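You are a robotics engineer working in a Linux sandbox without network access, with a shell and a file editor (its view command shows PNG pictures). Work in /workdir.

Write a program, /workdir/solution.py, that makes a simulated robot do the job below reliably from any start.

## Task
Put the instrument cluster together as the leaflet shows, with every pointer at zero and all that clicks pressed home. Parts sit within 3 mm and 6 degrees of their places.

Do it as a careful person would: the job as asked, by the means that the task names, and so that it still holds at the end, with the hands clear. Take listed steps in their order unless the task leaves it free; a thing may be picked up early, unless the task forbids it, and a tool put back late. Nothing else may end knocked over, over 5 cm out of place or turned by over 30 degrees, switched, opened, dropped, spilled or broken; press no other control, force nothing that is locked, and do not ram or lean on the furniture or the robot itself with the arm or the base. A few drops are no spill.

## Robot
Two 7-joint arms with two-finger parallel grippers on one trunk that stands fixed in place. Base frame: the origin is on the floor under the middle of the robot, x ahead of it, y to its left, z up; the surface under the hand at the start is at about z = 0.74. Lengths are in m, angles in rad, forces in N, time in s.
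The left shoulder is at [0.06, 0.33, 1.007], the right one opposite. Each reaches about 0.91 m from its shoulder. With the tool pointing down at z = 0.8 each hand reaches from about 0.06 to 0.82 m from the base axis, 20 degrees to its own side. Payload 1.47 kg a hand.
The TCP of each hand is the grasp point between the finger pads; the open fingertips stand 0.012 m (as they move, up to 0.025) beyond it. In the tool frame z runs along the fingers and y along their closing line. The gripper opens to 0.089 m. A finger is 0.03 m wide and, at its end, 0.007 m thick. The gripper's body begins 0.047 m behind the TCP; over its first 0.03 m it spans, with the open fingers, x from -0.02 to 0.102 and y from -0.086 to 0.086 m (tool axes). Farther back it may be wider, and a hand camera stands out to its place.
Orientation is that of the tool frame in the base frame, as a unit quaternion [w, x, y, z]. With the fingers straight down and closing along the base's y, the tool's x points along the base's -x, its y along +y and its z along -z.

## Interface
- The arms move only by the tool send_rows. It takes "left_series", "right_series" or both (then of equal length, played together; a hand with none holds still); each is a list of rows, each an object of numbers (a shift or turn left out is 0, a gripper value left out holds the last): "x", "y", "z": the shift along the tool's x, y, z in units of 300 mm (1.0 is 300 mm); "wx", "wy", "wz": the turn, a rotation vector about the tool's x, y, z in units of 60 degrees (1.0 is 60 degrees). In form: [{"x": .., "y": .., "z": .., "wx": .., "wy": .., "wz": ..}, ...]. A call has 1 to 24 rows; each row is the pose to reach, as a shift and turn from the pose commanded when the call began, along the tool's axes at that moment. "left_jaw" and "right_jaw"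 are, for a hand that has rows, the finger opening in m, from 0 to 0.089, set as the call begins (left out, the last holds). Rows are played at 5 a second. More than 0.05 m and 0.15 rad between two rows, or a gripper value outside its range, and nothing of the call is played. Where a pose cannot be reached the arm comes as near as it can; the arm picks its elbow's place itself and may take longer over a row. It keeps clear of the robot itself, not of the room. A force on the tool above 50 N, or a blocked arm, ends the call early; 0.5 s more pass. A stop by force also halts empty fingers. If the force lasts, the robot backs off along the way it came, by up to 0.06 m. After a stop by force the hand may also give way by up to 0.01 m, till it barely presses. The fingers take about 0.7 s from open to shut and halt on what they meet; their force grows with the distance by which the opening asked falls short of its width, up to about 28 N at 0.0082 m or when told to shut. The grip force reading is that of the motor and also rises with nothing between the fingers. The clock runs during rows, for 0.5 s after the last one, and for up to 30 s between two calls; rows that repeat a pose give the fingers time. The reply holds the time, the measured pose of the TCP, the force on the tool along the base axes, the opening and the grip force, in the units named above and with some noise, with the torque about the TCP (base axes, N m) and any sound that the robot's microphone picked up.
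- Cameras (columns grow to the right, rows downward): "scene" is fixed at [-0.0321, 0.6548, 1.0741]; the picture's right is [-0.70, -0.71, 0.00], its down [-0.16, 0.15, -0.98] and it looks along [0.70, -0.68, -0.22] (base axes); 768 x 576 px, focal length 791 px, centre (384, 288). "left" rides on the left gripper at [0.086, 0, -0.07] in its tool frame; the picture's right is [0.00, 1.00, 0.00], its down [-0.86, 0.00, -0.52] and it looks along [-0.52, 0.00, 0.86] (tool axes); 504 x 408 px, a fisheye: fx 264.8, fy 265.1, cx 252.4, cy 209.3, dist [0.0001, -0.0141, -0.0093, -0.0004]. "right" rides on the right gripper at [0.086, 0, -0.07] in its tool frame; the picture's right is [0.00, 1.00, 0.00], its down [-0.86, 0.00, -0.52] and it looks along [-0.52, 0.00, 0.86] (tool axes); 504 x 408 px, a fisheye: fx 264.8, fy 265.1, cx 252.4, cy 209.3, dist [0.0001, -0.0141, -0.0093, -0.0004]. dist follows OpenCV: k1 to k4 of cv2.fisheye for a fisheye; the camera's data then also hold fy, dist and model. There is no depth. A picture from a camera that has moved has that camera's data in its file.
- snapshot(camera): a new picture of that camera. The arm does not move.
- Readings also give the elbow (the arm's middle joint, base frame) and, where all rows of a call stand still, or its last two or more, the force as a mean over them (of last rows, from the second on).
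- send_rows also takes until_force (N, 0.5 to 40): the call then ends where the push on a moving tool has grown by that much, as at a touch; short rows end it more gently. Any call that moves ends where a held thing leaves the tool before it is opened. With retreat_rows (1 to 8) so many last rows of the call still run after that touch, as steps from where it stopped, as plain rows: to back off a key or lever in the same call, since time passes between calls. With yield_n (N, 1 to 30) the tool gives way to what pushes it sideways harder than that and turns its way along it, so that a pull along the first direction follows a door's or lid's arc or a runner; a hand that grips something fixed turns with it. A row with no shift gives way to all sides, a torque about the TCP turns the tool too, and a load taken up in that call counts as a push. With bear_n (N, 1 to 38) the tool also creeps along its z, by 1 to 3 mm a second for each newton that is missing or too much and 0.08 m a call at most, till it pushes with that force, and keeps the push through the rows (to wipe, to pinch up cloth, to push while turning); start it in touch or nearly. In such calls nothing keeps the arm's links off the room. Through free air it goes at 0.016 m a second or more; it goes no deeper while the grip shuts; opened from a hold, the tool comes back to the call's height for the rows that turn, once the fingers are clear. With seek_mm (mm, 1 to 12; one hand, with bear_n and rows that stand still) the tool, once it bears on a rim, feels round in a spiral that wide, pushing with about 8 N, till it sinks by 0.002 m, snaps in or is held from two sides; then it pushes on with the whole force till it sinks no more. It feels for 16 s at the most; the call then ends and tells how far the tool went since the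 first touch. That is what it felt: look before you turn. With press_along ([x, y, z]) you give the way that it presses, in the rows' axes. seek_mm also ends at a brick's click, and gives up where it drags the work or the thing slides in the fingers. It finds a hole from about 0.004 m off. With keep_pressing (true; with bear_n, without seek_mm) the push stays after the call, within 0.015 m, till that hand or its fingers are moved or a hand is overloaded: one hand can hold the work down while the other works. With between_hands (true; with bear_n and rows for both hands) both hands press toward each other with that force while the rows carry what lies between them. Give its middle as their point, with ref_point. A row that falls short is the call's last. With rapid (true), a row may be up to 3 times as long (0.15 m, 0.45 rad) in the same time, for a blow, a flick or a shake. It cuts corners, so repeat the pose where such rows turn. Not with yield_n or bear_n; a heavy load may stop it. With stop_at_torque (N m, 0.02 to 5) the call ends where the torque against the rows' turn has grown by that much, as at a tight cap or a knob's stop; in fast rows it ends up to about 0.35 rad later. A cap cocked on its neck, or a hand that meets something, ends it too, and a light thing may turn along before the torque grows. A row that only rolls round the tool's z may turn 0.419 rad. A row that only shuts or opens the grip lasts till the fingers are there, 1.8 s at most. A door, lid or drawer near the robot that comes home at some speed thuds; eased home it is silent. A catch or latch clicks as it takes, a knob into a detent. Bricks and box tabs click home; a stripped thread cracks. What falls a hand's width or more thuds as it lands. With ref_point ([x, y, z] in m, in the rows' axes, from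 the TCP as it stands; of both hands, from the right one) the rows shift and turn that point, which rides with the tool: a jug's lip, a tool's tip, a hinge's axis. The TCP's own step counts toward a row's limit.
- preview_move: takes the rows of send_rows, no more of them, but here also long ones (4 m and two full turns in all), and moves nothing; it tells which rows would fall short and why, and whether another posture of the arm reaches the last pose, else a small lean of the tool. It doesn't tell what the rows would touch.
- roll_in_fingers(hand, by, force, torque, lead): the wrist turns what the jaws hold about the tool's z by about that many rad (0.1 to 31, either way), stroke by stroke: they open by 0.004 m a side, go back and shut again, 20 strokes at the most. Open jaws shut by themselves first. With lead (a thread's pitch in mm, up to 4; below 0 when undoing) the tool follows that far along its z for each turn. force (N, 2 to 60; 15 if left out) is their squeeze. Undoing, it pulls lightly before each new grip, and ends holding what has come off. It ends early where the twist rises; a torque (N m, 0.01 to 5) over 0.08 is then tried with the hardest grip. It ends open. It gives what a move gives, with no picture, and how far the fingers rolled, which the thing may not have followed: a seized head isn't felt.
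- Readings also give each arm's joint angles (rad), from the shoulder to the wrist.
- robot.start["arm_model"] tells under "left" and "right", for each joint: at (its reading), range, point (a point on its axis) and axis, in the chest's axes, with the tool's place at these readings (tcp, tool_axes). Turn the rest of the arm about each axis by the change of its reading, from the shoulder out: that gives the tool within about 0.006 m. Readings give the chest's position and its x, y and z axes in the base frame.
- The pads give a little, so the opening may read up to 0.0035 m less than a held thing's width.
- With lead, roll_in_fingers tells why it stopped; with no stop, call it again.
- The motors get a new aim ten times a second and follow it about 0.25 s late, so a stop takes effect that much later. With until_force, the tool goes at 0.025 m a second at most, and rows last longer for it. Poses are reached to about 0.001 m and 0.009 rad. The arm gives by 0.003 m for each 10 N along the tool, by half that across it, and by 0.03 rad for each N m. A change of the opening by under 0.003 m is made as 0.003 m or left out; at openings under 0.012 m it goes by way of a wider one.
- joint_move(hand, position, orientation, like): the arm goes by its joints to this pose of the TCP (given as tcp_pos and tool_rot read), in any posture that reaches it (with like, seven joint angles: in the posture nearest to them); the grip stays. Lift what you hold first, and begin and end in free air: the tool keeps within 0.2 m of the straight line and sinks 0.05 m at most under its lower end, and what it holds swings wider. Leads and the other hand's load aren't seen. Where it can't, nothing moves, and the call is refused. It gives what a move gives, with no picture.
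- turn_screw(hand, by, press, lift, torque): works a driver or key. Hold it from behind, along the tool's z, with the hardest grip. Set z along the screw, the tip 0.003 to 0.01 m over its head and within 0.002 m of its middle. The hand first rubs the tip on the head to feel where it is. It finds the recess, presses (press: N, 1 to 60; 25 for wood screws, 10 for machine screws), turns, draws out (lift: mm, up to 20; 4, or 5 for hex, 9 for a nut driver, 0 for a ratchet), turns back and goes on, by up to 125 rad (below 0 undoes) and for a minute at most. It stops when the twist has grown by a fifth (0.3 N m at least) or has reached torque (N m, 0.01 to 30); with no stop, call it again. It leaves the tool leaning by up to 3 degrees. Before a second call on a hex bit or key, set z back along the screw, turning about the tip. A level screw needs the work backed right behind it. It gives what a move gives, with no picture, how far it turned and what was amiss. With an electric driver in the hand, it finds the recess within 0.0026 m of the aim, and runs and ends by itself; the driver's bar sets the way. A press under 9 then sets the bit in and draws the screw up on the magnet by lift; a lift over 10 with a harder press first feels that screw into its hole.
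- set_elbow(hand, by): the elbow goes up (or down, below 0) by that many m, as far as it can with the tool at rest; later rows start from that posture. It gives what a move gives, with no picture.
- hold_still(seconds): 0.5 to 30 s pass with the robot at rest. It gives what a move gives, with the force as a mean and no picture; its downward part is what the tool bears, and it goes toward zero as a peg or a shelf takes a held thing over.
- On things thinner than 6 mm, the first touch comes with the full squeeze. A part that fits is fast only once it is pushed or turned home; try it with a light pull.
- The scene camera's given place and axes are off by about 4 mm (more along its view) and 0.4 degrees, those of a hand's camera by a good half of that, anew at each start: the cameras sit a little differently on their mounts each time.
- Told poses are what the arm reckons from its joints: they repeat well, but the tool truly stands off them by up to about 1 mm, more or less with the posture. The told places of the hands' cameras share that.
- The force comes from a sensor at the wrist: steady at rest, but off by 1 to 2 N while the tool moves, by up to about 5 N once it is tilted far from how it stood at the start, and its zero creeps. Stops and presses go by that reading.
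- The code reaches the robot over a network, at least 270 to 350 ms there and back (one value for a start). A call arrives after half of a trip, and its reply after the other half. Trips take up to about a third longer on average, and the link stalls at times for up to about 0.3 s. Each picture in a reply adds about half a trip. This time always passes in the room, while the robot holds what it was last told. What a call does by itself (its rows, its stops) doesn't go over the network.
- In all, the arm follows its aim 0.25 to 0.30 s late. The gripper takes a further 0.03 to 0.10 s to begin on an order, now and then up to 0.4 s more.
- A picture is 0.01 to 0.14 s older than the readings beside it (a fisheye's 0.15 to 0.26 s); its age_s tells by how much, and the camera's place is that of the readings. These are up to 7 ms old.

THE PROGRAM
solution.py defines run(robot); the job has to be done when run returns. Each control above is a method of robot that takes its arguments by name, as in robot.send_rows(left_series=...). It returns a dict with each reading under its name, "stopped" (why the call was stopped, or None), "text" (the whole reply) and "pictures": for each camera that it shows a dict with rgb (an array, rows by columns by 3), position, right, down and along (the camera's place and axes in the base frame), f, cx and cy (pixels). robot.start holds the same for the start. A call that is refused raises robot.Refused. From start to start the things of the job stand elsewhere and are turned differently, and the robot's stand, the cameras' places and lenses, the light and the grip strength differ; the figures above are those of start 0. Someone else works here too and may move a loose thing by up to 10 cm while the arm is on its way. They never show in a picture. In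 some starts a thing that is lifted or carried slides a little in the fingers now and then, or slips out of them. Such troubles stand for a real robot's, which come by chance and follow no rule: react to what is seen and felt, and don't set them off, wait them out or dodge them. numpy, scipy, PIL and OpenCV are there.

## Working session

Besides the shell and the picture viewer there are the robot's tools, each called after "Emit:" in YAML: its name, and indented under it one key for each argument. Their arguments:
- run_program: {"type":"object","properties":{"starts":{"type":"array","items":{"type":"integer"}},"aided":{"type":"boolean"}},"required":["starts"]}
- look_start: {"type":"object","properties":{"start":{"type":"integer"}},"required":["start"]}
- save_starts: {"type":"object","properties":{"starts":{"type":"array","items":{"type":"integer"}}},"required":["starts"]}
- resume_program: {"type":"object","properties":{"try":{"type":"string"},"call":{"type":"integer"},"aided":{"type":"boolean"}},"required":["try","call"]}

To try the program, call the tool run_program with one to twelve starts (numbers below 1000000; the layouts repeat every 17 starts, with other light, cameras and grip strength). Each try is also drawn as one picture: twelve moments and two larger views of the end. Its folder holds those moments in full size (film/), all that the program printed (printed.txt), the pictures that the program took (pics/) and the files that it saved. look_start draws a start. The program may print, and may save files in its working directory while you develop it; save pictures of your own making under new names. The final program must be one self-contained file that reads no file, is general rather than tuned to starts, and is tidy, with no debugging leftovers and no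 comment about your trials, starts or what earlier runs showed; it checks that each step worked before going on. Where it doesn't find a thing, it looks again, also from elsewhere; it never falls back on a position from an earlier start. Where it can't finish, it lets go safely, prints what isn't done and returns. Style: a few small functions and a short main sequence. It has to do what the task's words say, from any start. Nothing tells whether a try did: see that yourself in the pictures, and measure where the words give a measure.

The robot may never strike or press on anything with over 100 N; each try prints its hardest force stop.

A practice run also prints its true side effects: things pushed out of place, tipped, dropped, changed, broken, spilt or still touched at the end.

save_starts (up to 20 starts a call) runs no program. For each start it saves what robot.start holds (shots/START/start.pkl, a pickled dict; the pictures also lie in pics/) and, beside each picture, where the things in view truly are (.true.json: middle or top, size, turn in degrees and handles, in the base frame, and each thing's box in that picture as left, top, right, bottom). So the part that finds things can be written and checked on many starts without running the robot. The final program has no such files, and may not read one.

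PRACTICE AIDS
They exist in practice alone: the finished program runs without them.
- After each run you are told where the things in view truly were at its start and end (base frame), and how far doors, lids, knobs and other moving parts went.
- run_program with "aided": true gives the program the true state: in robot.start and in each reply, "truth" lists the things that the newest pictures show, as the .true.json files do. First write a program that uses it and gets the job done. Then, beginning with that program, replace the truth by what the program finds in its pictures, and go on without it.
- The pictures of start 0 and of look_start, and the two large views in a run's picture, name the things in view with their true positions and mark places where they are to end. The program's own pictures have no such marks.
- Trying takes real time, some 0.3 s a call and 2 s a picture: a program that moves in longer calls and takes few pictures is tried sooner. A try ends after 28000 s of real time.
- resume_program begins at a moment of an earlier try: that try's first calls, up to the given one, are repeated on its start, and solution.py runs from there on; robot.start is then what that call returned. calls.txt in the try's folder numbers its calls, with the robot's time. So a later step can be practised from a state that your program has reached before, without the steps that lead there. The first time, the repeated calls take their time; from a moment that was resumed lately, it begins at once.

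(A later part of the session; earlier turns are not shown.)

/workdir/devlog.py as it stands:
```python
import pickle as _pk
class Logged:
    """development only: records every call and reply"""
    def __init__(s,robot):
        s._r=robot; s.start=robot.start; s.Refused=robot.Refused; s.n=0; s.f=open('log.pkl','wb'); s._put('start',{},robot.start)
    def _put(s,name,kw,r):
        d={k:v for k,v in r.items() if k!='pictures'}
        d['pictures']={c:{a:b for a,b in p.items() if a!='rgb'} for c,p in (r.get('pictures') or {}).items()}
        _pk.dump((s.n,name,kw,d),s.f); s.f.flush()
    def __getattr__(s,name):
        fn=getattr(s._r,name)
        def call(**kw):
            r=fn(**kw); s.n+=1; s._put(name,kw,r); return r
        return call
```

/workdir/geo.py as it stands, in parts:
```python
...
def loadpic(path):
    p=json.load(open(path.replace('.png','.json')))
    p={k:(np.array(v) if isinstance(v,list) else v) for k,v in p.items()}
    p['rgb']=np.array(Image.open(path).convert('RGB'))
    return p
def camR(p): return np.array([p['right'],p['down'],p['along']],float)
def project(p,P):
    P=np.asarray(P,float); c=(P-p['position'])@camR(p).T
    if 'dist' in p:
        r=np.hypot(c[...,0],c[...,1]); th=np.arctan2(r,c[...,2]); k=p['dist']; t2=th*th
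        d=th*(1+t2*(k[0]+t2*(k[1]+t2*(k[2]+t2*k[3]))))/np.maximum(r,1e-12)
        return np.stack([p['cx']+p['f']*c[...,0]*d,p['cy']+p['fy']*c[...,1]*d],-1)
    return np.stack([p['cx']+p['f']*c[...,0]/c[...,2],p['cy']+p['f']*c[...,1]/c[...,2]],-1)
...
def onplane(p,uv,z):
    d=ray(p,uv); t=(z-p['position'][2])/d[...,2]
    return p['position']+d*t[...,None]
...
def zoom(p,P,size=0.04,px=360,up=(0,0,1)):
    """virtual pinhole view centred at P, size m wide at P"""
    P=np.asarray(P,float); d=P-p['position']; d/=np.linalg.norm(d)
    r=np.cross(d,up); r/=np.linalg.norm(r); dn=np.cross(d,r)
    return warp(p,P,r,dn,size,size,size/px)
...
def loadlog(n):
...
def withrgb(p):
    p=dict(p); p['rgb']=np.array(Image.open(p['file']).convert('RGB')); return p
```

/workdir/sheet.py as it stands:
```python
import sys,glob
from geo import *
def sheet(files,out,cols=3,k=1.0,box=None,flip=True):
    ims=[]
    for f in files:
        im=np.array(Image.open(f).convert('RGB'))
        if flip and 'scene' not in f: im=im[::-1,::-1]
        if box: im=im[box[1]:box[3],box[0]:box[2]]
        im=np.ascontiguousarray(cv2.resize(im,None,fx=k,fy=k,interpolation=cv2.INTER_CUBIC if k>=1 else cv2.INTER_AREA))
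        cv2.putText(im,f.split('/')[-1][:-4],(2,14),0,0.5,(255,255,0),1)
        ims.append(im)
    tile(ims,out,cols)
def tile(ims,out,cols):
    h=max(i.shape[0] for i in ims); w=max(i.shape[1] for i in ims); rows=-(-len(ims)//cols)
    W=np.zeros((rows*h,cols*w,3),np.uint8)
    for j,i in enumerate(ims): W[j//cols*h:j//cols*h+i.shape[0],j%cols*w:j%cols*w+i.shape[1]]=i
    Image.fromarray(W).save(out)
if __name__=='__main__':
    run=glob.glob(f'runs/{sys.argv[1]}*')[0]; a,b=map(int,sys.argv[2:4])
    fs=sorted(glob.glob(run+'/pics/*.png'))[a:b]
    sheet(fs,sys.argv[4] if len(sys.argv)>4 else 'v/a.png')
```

```bash
cd /workdir; sed -e 's/ q \[.*//' runs/005_start0/printed.txt | grep -v -E '^(left_|chest|right_joint|right_elbow)' | cut -c1-170 | grep -v '^right t=' | head -70
```

```text
left t=1.8 at [0.4001 0.3503 0.9992] err mm [ 0.1  0.3 -0.8] deg [-0.11  0.    0.  ] F [-0.2 -0.1 -0.1] w 0.0889
   cam-cmd mm [-0.8 -0.6 -0.3] tcp-cmd [-0.7 -0.8 -0.8] along [-0.5144  0.0014  0.8576] right [ 0.0005  1.     -0.0012] w 0.0889 0.1
   cam-cmd mm [-0.7 -0.6 -0.3] tcp-cmd [-0.7 -0.8 -0.8] along [-0.5145  0.0015  0.8575] right [ 0.0004  1.     -0.0015] w 0.0889 0.1
   cam-cmd mm [-0.7 -0.6 -0.3] tcp-cmd [-0.7 -0.8 -0.8] along [-0.5146  0.0014  0.8575] right [ 0.0005  1.     -0.0013] w 0.0889 0.1
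   cam-cmd mm [-1.  -0.6 -0.3] tcp-cmd [-0.9 -0.6 -0.4] along [-0.5146  0.0014  0.8575] right [ 0.0005  1.     -0.0013] w 0.0889 0.1
   cam-cmd mm [ 0.3 -0.6 -0.4] tcp-cmd [ 0.5 -0.3 -0.6] along [-0.515   0.0013  0.8572] right [ 0.0005  1.     -0.0011] w 0.0889 0.1
   cam-cmd mm [ 0.  -0.6 -0.4] tcp-cmd [ 0.1 -0.5 -0.6] along [-0.515   0.0014  0.8572] right [ 0.0005  1.     -0.0012] w 0.0889 0.1
   cam-cmd mm [ 0.3 -0.6 -0.4] tcp-cmd [ 0.4 -0.5 -0.6] along [-0.515   0.0014  0.8572] right [ 0.0005  1.     -0.0012] w 0.0889 0.0
   cam-cmd mm [ 0.6 -0.6 -0.4] tcp-cmd [ 0.7 -0.5 -0.6] along [-0.515   0.0014  0.8572] right [ 0.0005  1.     -0.0012] w 0.0889 0.0
   cam-cmd mm [-0.2 -0.4 -0.3] tcp-cmd [-0.2 -0.3 -0.4] along [-0.5147  0.0013  0.8573] right [ 0.0002  1.     -0.0014] w 0.0889 0.0
   cam-cmd mm [-0.2  0.1 -0.3] tcp-cmd [-0.2  0.2 -0.4] along [-0.5148  0.0013  0.8573] right [ 0.0002  1.     -0.0013] w 0.0889 0.0
   cam-cmd mm [-0.5 -0.7  0.5] tcp-cmd [-0.2 -0.4  0.2] along [-0.5148  0.0015  0.8574] right [ 0.0006  1.     -0.0013] w 0.0889 0.1
   cam-cmd mm [ 0.1 -0.2 -0.3] tcp-cmd [ 0.1 -0.3 -0.6] along [-0.5143  0.0012  0.8576] right [ 0.0004  1.     -0.0012] w 0.0889 0.2
   cam-cmd mm [-0.3 -1.   0.2] tcp-cmd [ 0.  -1.3  0.1] along [-0.5146  0.0011  0.8575] right [ 0.0004  1.     -0.001 ] w 0.0889 0.2
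   cam-cmd mm [ 0.2 -0.4  0.5] tcp-cmd [ 0.5 -0.9  0.4] along [-0.5147  0.0014  0.8574] right [ 0.0004  1.     -0.0014] w 0.0889 0.0
   cam-cmd mm [ 0.  -0.7  0.3] tcp-cmd [ 0.  -0.3  0.1] along [-0.5148  0.0014  0.8573] right [ 0.0004  1.     -0.0013] w 0.0889 0.1
   cam-cmd mm [-0.5 -0.6  0.2] tcp-cmd [-0.3 -0.7  0. ] along [-0.5153  0.0013  0.857 ] right [ 0.0003  1.     -0.0014] w 0.0889 0.1
   cam-cmd mm [-0.3 -0.9 -0.4] tcp-cmd [-0.4 -0.9 -0.3] along [-0.5152  0.0014  0.857 ] right [ 0.001  1.    -0.001] w 0.0601 0.0
   cam-cmd mm [-0.3 -0.9 -0.4] tcp-cmd [-0.4 -0.9 -0.3] along [-0.5152  0.0014  0.857 ] right [ 0.001  1.    -0.001] w 0.04 0.1
   cam-cmd mm [-0.3 -0.9 -0.4] tcp-cmd [-0.4 -0.9 -0.3] along [-0.5153  0.0014  0.857 ] right [ 0.001  1.    -0.001] w 0.0299 0.1
   cam-cmd mm [-0.3 -0.9 -0.4] tcp-cmd [-0.4 -0.9 -0.3] along [-0.5153  0.0014  0.857 ] right [ 0.001  1.    -0.001] w 0.02 0.1
   cam-cmd mm [-0.3 -0.9 -0.4] tcp-cmd [-0.4 -0.9 -0.3] along [-0.5153  0.0014  0.857 ] right [ 0.001  1.    -0.001] w 0.012 0.0
   cam-cmd mm [-0.3 -1.  -0.4] tcp-cmd [-0.4 -0.9 -0.3] along [-0.5153  0.0014  0.857 ] right [ 0.001  1.    -0.001] w 0.006 0.0
   cam-cmd mm [-0.3 -1.  -0.4] tcp-cmd [-0.4 -0.9 -0.3] along [-0.5153  0.0014  0.857 ] right [ 0.001  1.    -0.001] w 0.0 22.4
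left t=51.2 at [0.4997 0.0295 0.8998] err mm [-0.3 -0.5 -0.2] deg [-0.02  0.07  0.22] F [ 0.3 -0.2  0.2] w 0.0889
SHORT ["right joints allow a turn about the tool's z of: [5.585, -1.222]"]
left t=65.0 at [0.4503 0.2997 0.9498] err mm [ 0.3 -0.3 -0.2] deg [-0.11 -0.23  0.11] F [ 0.2 -0.5  0.2] w 0.0889
SHORT ["right joints allow a turn about the tool's z of: [6.109, -0.524]"]
time_s: 73.1
right_tcp_pos: [0.4902, -0.4103, 0.7732]
right_tool_rot: [-0.012, 0.022, 1.0, -0.014]
right_ft_force: [-0.2, -0.2, 0.6]
right_ft_torque: [-0.03, -0.01, 0.0]
right_grip_width: 0.0
right_finger_force: 19.0
right joints allow a turn about the tool's z of: [6.283, -0.524]
stopped in row 4 (right hand): the force on the tool changed by as much as was asked; the commanded pose now lies on the row's line, as far along as the tool got
STOP stopped in row 4 (right hand): the force on the tool changed by as much as was asked; the commanded pose now lies on the row's line, as far along as the tool got
touch 0.0 [ 0.491  -0.4111  0.7733] [ 0.  -0.1  0.1]
   cam-cmd mm [-0.13  0.17  0.14] tcp-cmd [-0.3 -0.2  0.3] along [-0.5152 -0.0003  0.8571] right [0.0009 0.9999 0.0009] w 0.0 19.3
STOP stopped in row 4 (right hand): the force on the tool changed by as much as was asked; the commanded pose now lies on the row's line, as far along as the tool got
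touch 0.012 [ 0.4903 -0.4107  0.7738] [0.  0.2 0.7]
   cam-cmd mm [-0.7  0.8 -0.7] tcp-cmd [-0.5  0.3 -0.5] along [-0.5175 -0.0007  0.8556] right [0.0025 1.     0.0024] w 0.012 0.1
STOP stopped in row 5 (right hand): the force on the tool changed by as much as was asked; the commanded pose now lies on the row's line, as far along as the tool got
touch 0.03 [ 0.4897 -0.4097  0.7736] [ 0.4 -0.2  0.3]
   cam-cmd mm [0.2  0.22 0.1 ] tcp-cmd [ 0.  -0.2  0. ] along [-0.5159 -0.0009  0.8566] right [0.0008 1.     0.0016] w 0.0299 0.2
STOP stopped in row 6 (right hand): the force on the tool changed by as much as was asked; the commanded pose now lies on the row's line, as far along as the tool got
touch 0.06 [ 0.49   -0.4101  0.7697] [ 0.  -0.4  0.9]
   cam-cmd mm [ 0.18  0.47 -0.26] tcp-cmd [-0.2  0.1 -0. ] along [-0.5157  0.0011  0.8568] right [ 0.0011  1.     -0.0006] w 0.0601 0.1
STOP stopped in row 9 (right hand): the force on the tool changed by as much as was asked; the commanded pose now lies on the row's line, as far along as the tool got
touch 0.089 [ 0.4907 -0.4096  0.7609] [-0.3  0.2  0.4]
   cam-cmd mm [-0.56  0.17 -0.29] tcp-cmd [-0.3 -0.1 -0.1] along [-0.5175 -0.0003  0.8557] right [0.0005 1.     0.0007] w 0.0889 0.1
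right hand would fall short: row 1 (row 1: joint 7 at its end (1 is at the shoulder); short by 0.311 m and 0.0 rad; no clear posture reaches the last pose from here)
```

```bash
cd /workdir
cat > meas.py <<'EOF'
from geo import *
from scipy.optimize import least_squares
from scipy.spatial.transform import Rotation as Rot
np.set_printoptions(suppress=True,precision=3,linewidth=200)
def corrected(p,c):
    q=dict(p); R=camR(p); q['position']=p['position']+np.asarray(c[:3])*1e-3@R
    R2=Rot.from_rotvec(np.radians(c[3:6])).as_matrix()@R; q['right'],q['down'],q['along']=R2; return q
def seg(a,b,n,m=0.08):
    a,b=np.array(a,float),np.array(b,float); t=np.linspace(m,1-m,n)[:,None]
    return np.stack([a+t*(b-a),np.tile((b-a)/np.linalg.norm(b-a),(n,1))],1)
def rect(cx,cy,w,h,z,n=(24,10)):
    c=[(cx-w/2,cy-h/2,z),(cx+w/2,cy-h/2,z),(cx+w/2,cy+h/2,z),(cx-w/2,cy+h/2,z)]
    return np.concatenate([seg(c[i],c[(i+1)%4],n[i%2]) for i in range(4)])
def circ(cx,cy,r,z,n=20):
    a=np.arange(n)*2*np.pi/n
    return np.stack([np.stack([cx+r*np.cos(a),cy+r*np.sin(a),np.full(n,z)],1),np.stack([-np.sin(a),np.cos(a),0*a],1)],1)
def place(E,x,y,z,yaw):
    R=Rot.from_euler('z',yaw,degrees=True).as_matrix(); E=E@R.T; E[:,0]=(E[:,0]+[x,y,z])*1e-3; return E
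def measure(p,E,r,sign=None,thr=3):
    if 'f32' not in p: p['f32']=p['rgb'].astype(np.float32)
    uv=project(p,E[:,0]); t=project(p,E[:,0]+1e-4*E[:,1])-uv; t/=np.linalg.norm(t,axis=1,keepdims=True)+1e-12
    n=np.stack([t[:,1],-t[:,0]],1); s=np.arange(-r-1,r+1.01,0.25)
    prof=0
    for k in(-1,0,1):
        g=(uv[:,None]+s[None,:,None]*n[:,None]+k*t[:,None]).astype(np.float32)
        prof=prof+cv2.remap(p['f32'],g[...,0],g[...,1],cv2.INTER_CUBIC)/3
    d=prof[:,6:]-prof[:,:-6]; ss=s[3:-3]
    m=np.linalg.norm(d,axis=2)
    if sign is not None: m=np.where(sign[:,None]==0,m,sign[:,None]*d.sum(2)/1.7)
    i=np.argmax(m[:,1:-1],1)+1; j=np.arange(len(i)); a,b,c=m[j,i-1],m[j,i],m[j,i+1]
    off=ss[i]+0.25*np.clip((a-c)/(2*(a-2*b+c)-1e-9),-1,1)
    ok=(b>thr*3)&(b>=a)&(b>=c)&(uv[:,0]>4)&(uv[:,0]<499)&(uv[:,1]>4)&(uv[:,1]<355)&(np.hypot(uv[:,0]-252,uv[:,1]-209)<255)
    ok&=~((uv[:,1]>245)&(np.abs(np.abs(uv[:,0]-252)-135)<50))
    return uv+off[:,None]*n,n,ok
def solve(views,model,x0,names=None,radii=(4,2.5,1.5,1.5),prior=None,show=True):
    """model(x,i,view)-> (corrected view, E, sign)"""
    x=np.array(x0,float)
    for r in radii:
        M=[]
        for i,v in enumerate(views):
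            q,E,sg=model(x,i,v); q['f32']=v.setdefault('f32',v['rgb'].astype(np.float32)); M.append(measure(q,E,r,sg))
        def res(x):
            out=[]
            for i,v in enumerate(views):
                q,E,sg=model(x,i,v); m,n,ok=M[i]; out.append((((project(q,E[:,0])-m)*n).sum(1))[ok])
            out.append((x-x0)*(0.01 if prior is None else prior))
            return np.concatenate(out)
        S=least_squares(res,x,loss='cauchy',f_scale=0.25 if r<2 else 0.7,diff_step=None,max_nfev=12); x=S.x
    if show:
        sd=np.sqrt(np.diag(np.linalg.pinv(S.jac.T@S.jac)))*1.48*np.median(np.abs(S.fun))
        print('n',len(S.fun),'median px',np.median(np.abs(S.fun)))
        print('  '.join(f'{n}={v:.2f}({s:.2f})' for n,v,s in zip(names or range(len(x)),x,sd)))
    return x
def draw(p,E,k=3,col=(255,0,0)):
    im=cv2.resize(p['rgb'],None,fx=k,fy=k,interpolation=cv2.INTER_CUBIC)
    for u in project(p,E[:,0]): cv2.circle(im,(int((u[0]+.5)*k),int((u[1]+.5)*k)),1,col,-1)
    return im[::-1,::-1]
EOF
cat > m1.py <<'EOF'
from meas import *
V=[loadpic(f'runs/003_start0/pics/{n}_right.png') for n in('003','006','008','011','013','016','018')]+[loadpic(f'runs/002_start0/pics/{n}_right.png') for n in('037','040','028')]
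P=dict(cx=0,cy=0,cz=0,rx=0,ry=0,rz=0,x=653,y=-80,z=762,yaw=-90,w=248,h=96,s1x=21,s1y=27,s2x=79,s2y=-29,rh=3.7,rr=6.7,m1x=48,m1y=4,m2x=105,m2y=-3,mr=14.5,mz=8,sy=-33,sw=24.5,sh=3.5,kx=-112,ky=32,kw=8,
 hx=503,hy=-80,hz=778,hyaw=-90,hw=256,hh=104,hwi=251,hhi=99)
N=list(P)
def model(x,i,v):
    g=dict(zip(N,x)); E=[rect(0,0,g['w'],g['h'],0)]
    for s in(-1,1):
        for a,b in((g['s1x'],g['s1y']),(g['s2x'],g['s2y'])): E+=[circ(s*a,b,g['rh'],0,12),circ(s*a,b,g['rr'],0,16)]
        for a,b in((g['m1x'],g['m1y']),(g['m2x'],g['m2y'])): E+=[circ(s*a,b,g['mr'],g['mz'],24)]
    E+=[rect(0,g['sy'],g['sw'],g['sh'],0,(6,2)),rect(g['kx'],g['ky'],g['kw'],g['kw'],0,(3,3))]
    E=place(np.concatenate(E),g['x'],g['y'],g['z'],g['yaw'])
    H=place(np.concatenate([rect(0,0,g['hw'],g['hh'],0),rect(0,0,g['hwi'],g['hhi'],0)]),g['hx'],g['hy'],g['hz'],g['hyaw'])
    sg=np.r_[np.zeros(len(E)),-np.ones(len(H)//2),np.ones(len(H)//2)]*-1
    return corrected(v,x[:6]),np.concatenate([E,H]),sg
x=solve(V,model,np.array(list(P.values()),float),N,radii=(4,4,2.5,1.5,1.5))
q,E,_=model(x,0,V[1]); Image.fromarray(draw(q,E)[100:1100]).save('v/a.png')
EOF
time python3 m1.py
```

```text
n 2762 median px 0.25637141409395037
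cx=3.53(0.36)  cy=-0.07(0.15)  cz=-0.79(0.07)  rx=0.29(0.02)  ry=0.09(0.02)  rz=0.08(0.01)  x=653.00(0.12)  y=-77.37(0.33)  z=762.53(0.10)  yaw=-90.15(0.02)  w=248.90(0.17)  h=96.70(0.08)  s1x=21.03(0.04)  s1y=26.99(0.06)  s2x=79.10(0.04)  s2y=-29.01(0.06)  rh=3.61(0.03)  rr=3.61(0.03)  m1x=48.05(0.05)  m1y=5.97(0.07)  m2x=105.16(0.05)  m2y=-1.96(0.07)  mr=14.53(0.02)  mz=7.99(0.06)  sy=-32.90(0.07)  sw=24.78(0.17)  sh=3.67(0.12)  kx=-112.14(0.13)  ky=32.05(0.13)  kw=8.33(0.18)  hx=503.07(0.13)  hy=-77.31(0.35)  hz=779.12(0.09)  hyaw=-90.15(0.02)  hw=255.23(0.14)  hh=104.04(0.07)  hwi=252.08(0.20)  hhi=100.86(0.06)
real	0m14.116s
user	0m17.785s
sys	0m0.172s
```

```bash
cd /workdir; cat > m2.py <<'EOF'
from meas import *
V=[loadpic(f'runs/003_start0/pics/{n}_left.png') for n in('047','050','052','055','057','062','065','067','070','072')]+[loadpic(f'runs/002_start0/pics/{n}_left.png') for n in('054','056','059','061','064')]
P=dict(cx=0,cy=0,cz=0,rx=0,ry=0,rz=0,x=653,y=205,z=763.5,yaw=-90,w=248,h=96,rh=3.4,R1=38,R2=17,m1x=48,m1y=6,m2x=105,m2y=-2,wy=-33,ww=31,wh=13,kx=108,ky=-36,
 rx0=555,ry0=220,rz0=754,rw=208,rhh=26, p1x=506,p1y=117,p2y=225,p3y=173,p4y=281,pz=764,pr1=6,pr2=5)
N=list(P)
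def model(x,i,v):
    g=dict(zip(N,x)); E=[rect(0,0,g['w'],g['h'],0)]; sg=[np.zeros(len(E[0]))]
    for s in(-1,1):
        for a,b,R in((g['m1x'],g['m1y'],g['R1']),(g['m2x'],g['m2y'],g['R2'])):
            E+=[circ(s*a,b,g['rh'],0,12),circ(s*a,b,R+.45,0,24),circ(s*a,b,R-.45,0,24)]; sg+=[np.zeros(12),np.ones(24),-np.ones(24)]
    E+=[rect(0,g['wy'],g['ww'],g['wh'],0,(6,3)),circ(g['kx'],g['ky'],g['rh'],0,12)]; sg+=[np.zeros(30)]
    E=place(np.concatenate(E),g['x'],g['y'],g['z'],g['yaw'])
    H=place(rect(0,0,g['rw'],g['rhh'],0,(16,3)),g['rx0'],g['ry0'],g['rz0'],g['yaw']); sg+=[np.ones(len(H))]
    Q=place(np.concatenate([circ(g['p1x'],g[k],g[r],g['pz'],16) for k,r in(('p1y','pr1'),('p2y','pr1'),('p3y','pr2'),('p4y','pr2'))]),0,0,0,0); sg+=[np.zeros(len(Q))]
    return corrected(v,x[:6]),np.concatenate([E,H,Q]),np.concatenate(sg)
import sys
x0=np.array(list(P.values()),float)
p=V[3]
for uv in [(503-(714-504),407-(567-408)),(503-(812-504),407-(565-408)),(503-(898-504),407-(570-408)),(503-(958-504),407-(575-408))]: print(onplane(p,uv,0.764))
p=V[6]
for uv in [(503-(1453-1008),407-(1076-816)),(503-(1481-1008),407-(1129-816)),(503-(1121-1008),407-(1117-816)),(503-(1228-1008),407-(1127-816))]: print(onplane(p,uv,0.754))
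p=V[5]
for uv in [(503-(790-504),407-(975-816)),(503-(779-504),407-(1004-816))]: print(onplane(p,uv,0.754))
x=solve(V,model,x0,N,radii=(7,5,4,2.5,1.5,1.5))
q,E,_=model(x,0,V[13]); Image.fromarray(draw(q,E,2)).save('v/a.png')
EOF
time python3 m2.py
```

```text
[0.498 0.279 0.764]
[0.5   0.23  0.764]
[0.499 0.18  0.764]
[0.498 0.131 0.764]
[0.571 0.121 0.754]
[0.542 0.121 0.754]
[0.556 0.251 0.754]
[0.556 0.213 0.754]
[0.565 0.327 0.754]
[0.536 0.326 0.754]
n 3247 median px 0.25190745187928804
cx=0.70(0.07)  cy=0.97(0.10)  cz=-6.14(0.07)  rx=0.18(0.02)  ry=-0.12(0.01)  rz=-0.29(0.01)  x=652.89(0.07)  y=204.92(0.05)  z=767.18(0.08)  yaw=-89.91(0.01)  w=248.65(0.11)  h=96.58(0.08)  rh=3.36(0.02)  R1=37.78(0.03)  R2=16.75(0.02)  m1x=48.05(0.03)  m1y=6.12(0.05)  m2x=105.17(0.04)  m2y=-1.87(0.05)  wy=-32.96(0.06)  ww=31.71(0.16)  wh=13.75(0.10)  kx=108.18(0.08)  ky=-36.00(0.08)  rx0=554.89(0.07)  ry0=222.27(0.10)  rz0=753.87(0.09)  rw=211.51(0.16)  rhh=32.19(0.05)  p1x=505.71(0.11)  p1y=120.16(0.18)  p2y=224.13(0.16)  p3y=174.12(0.13)  p4y=279.12(0.16)  pz=769.11(0.13)  pr1=4.17(0.09)  pr2=4.52(0.07)
real	0m31.593s
user	0m38.225s
sys	0m0.172s
```

View /workdir/v/a.png

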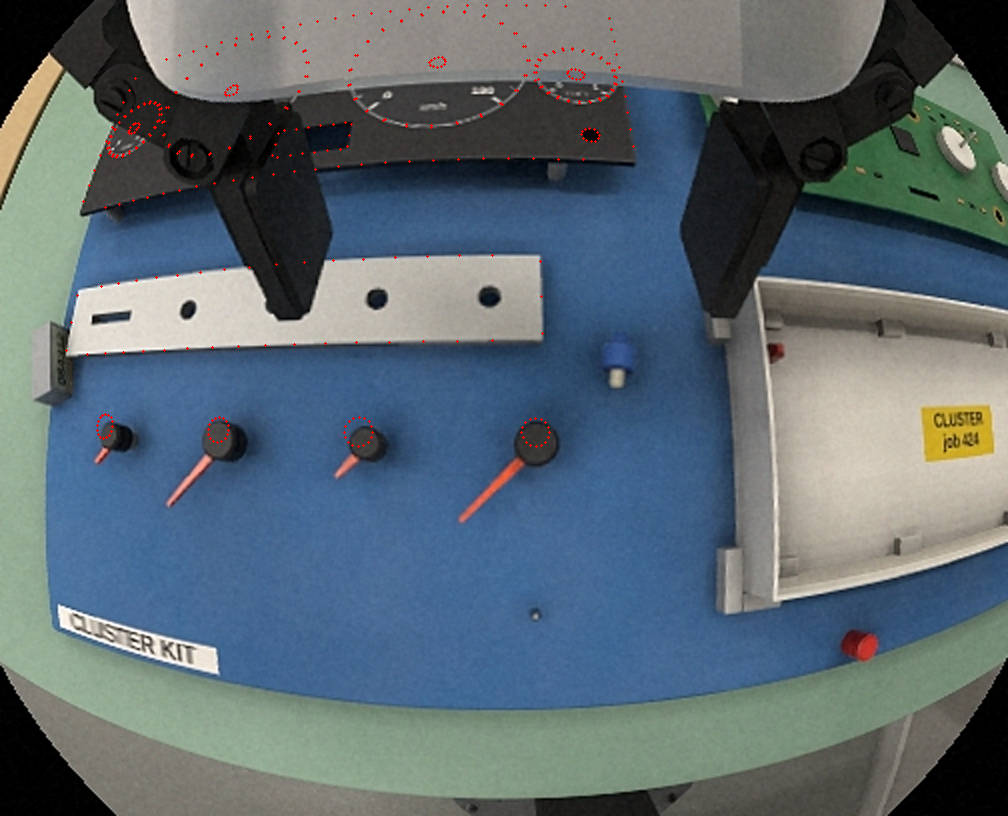

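```bash
cd /workdir; python3 -c "
from sheet import *
L=loadlog(5)
ps=[(i,withrgb(p)) for i,n,k,d in L for c,p in d['pictures'].items() if c=='left'][1:]
ims=[zoom(p,[0.5,-0.08,0.875],0.13,380) for i,p in ps[1:5]]
rs=[(i,withrgb(p)) for i,n,k,d in L for c,p in d['pictures'].items() if c=='right']
g=lambda a:(255*(a/255.)**0.55).astype(np.uint8)
ims=[g(i) for i in ims]
for j in (16,19,21,23):
    ims.append(g(cv2.resize(rs[j][1]['rgb'][::-1,::-1][10:200,(156 if j>16 else 40):(346 if j>16 else 230)],None,fx=2,fy=2,interpolation=cv2.INTER_CUBIC)))
tile(ims,'v/a.png',4)
"
```

```text
(no output)
```

View /workdir/v/a.png

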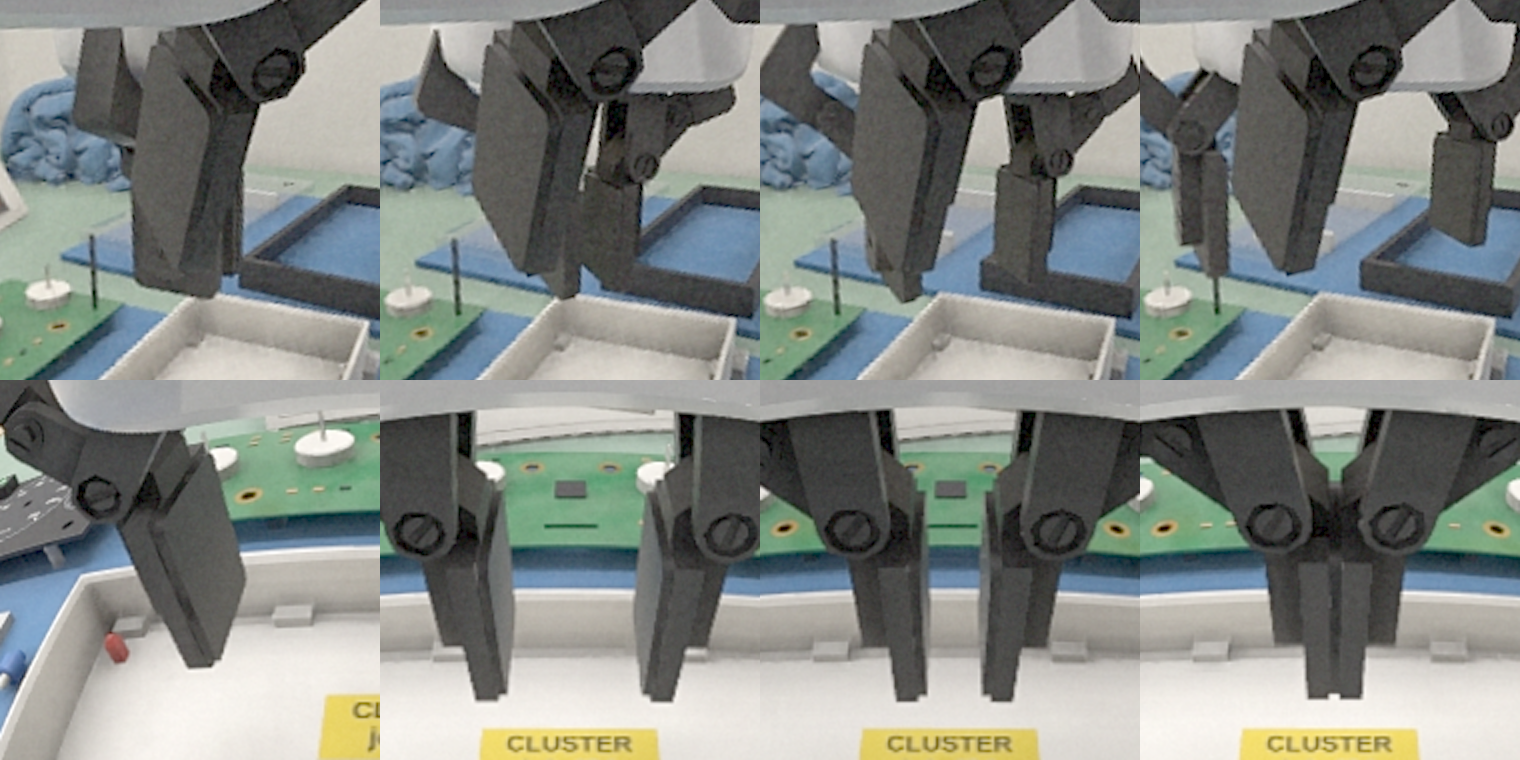

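```bash
cd /workdir
cat > m3.py <<'EOF'
from meas import *
L=loadlog(5)
th=np.radians(31); MOUNT=np.array([[0,1,0],[-np.cos(th),0,-np.sin(th)],[-np.sin(th),0,np.cos(th)]])
last=None; D=[]; V=[]
for i,n,k,d in L:
    if 'right_tcp_pos' in d: last=d
    if 'right' in d['pictures']:
        p=d['pictures']['right']; R=camR(p).T@MOUNT; t=p['position']-R@[0.086,0,-0.07]
        q=last['right_tool_rot']; Rq=Rot.from_quat([*q[1:],q[0]]).as_matrix()
        D.append(np.r_[(t-last['right_tcp_pos'])*1e3,np.degrees(Rot.from_matrix(R@Rq.T).as_rotvec())])
        p=withrgb(p); p['w']=last['right_grip_width']*1e3; p['tR']=R; p['tp']=t; V.append(p)
print(np.mean(D,0),np.std(D,0))
V=V[:1]+V[10:24]
def tip(w): return 12.2+55*(np.sqrt(1-((w/2-9)/55)**2)-.7646)
P=dict(cx=0,cy=0,cz=0,rx=0.3,ry=0,rz=0,x=653,y=-80,z=762,yaw=-90,hx=503,hy=-80,hz=778,hyaw=-90,wall=2,bias=0,
  px=16,pt=7,padx=15,padz=1,ribx=8,ribt=13,ribz=6,dw=0)
N=list(P)
def model(x,i,v):
    g=dict(zip(N,x)); b=g['bias']; E=[rect(0,0,248,96,0)]
    for s in(-1,1):
        for a,c in((21,27),(79,-29)): E+=[circ(s*a,c,3.6,0,12)]
        for a,c in((48,6),(105,-2)): E+=[circ(s*a,c,14.5,8,24)]
    E=place(np.concatenate(E),g['x'],g['y'],g['z'],g['yaw'])
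    H=place(np.concatenate([rect(0,0,256+b,104+b,0),rect(0,0,256-2*g['wall']-b,104-2*g['wall']-b,0)]),g['hx'],g['hy'],g['hz'],g['hyaw'])
    sg=np.r_[np.zeros(len(E)),np.ones(len(H)//2),-np.ones(len(H)//2)]
    F=[];t=tip(v['w']); h=v['w']/2+g['dw']
    for s in(-1,1):
        y=s*(h+g['pt'])
        F+=[seg((g['px'],y,t-12),(g['px'],y,t),8),seg((g['px'],s*(h+2.3),t),(g['px'],y,t),5,.25),seg((g['ribx'],s*(h+g['ribt']),t-g['ribz']-15),(g['ribx'],s*(h+g['ribt']),t-g['ribz']),8)]
        if v['w']>25: F+=[seg((-g['padx'],s*h,t-g['padz']),(g['padx'],s*h,t-g['padz']),12),seg((-g['padx'],s*h,t-g['padz']-20),(-g['padx'],s*h,t-g['padz']),8)]
        if v['w']<45: F+=[seg((g['ribx'],s*(h+9),t-g['ribz']),(g['ribx'],s*(h+g['ribt']),t-g['ribz']),3,.25)]
    F=np.concatenate(F)@v['tR'].T; F[:,0]=F[:,0]*1e-3+v['tp']
    return corrected(v,x[:6]),np.concatenate([E,H,F]),np.r_[sg,np.zeros(len(F))]
import meas,inspect
src=inspect.getsource(meas.measure).replace("ok&=~","okk=~"); exec(src,meas.__dict__)
pr=np.full(len(N),0.01); pr[N.index('dw')]=20; pr[N.index('bias')]=20
x=solve(V,model,np.array(list(P.values()),float),N,radii=(7,5,4,2.5,1.5,1.5),prior=pr)
ims=[]
for j,x0 in((1,40),(8,90),(10,156),(12,156)):
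    q,E,_=model(x,0,V[j]); ims.append(draw(q,E,4)[200:760,x0*4:x0*4+760])
from sheet import tile; tile(ims,'v/a.png',2)
EOF
time python3 m3.py
```

```text
[-0.023  0.181  0.094 -0.03  -0.112  0.048] [0.173 0.208 0.171 0.053 0.048 0.034]
n 4237 median px 0.19882853270008624
cx=0.86(0.06)  cy=-54.66(2.08)  cz=-30.34(1.25)  rx=0.31(0.01)  ry=-0.03(0.02)  rz=0.14(0.01)  x=590.20(2.43)  y=-79.61(0.08)  z=759.58(0.09)  yaw=-90.13(0.04)  hx=440.68(2.42)  hy=-79.28(0.06)  hz=776.14(0.07)  hyaw=-90.06(0.02)  wall=2.06(0.02)  bias=0.00(0.01)  px=77.96(2.42)  pt=6.90(0.05)  padx=-47.37(2.42)  padz=0.86(0.16)  ribx=69.73(2.42)  ribt=13.96(0.06)  ribz=4.72(0.14)  dw=0.01(0.03)
real	0m17.786s
user	0m21.688s
sys	0m0.228s
```

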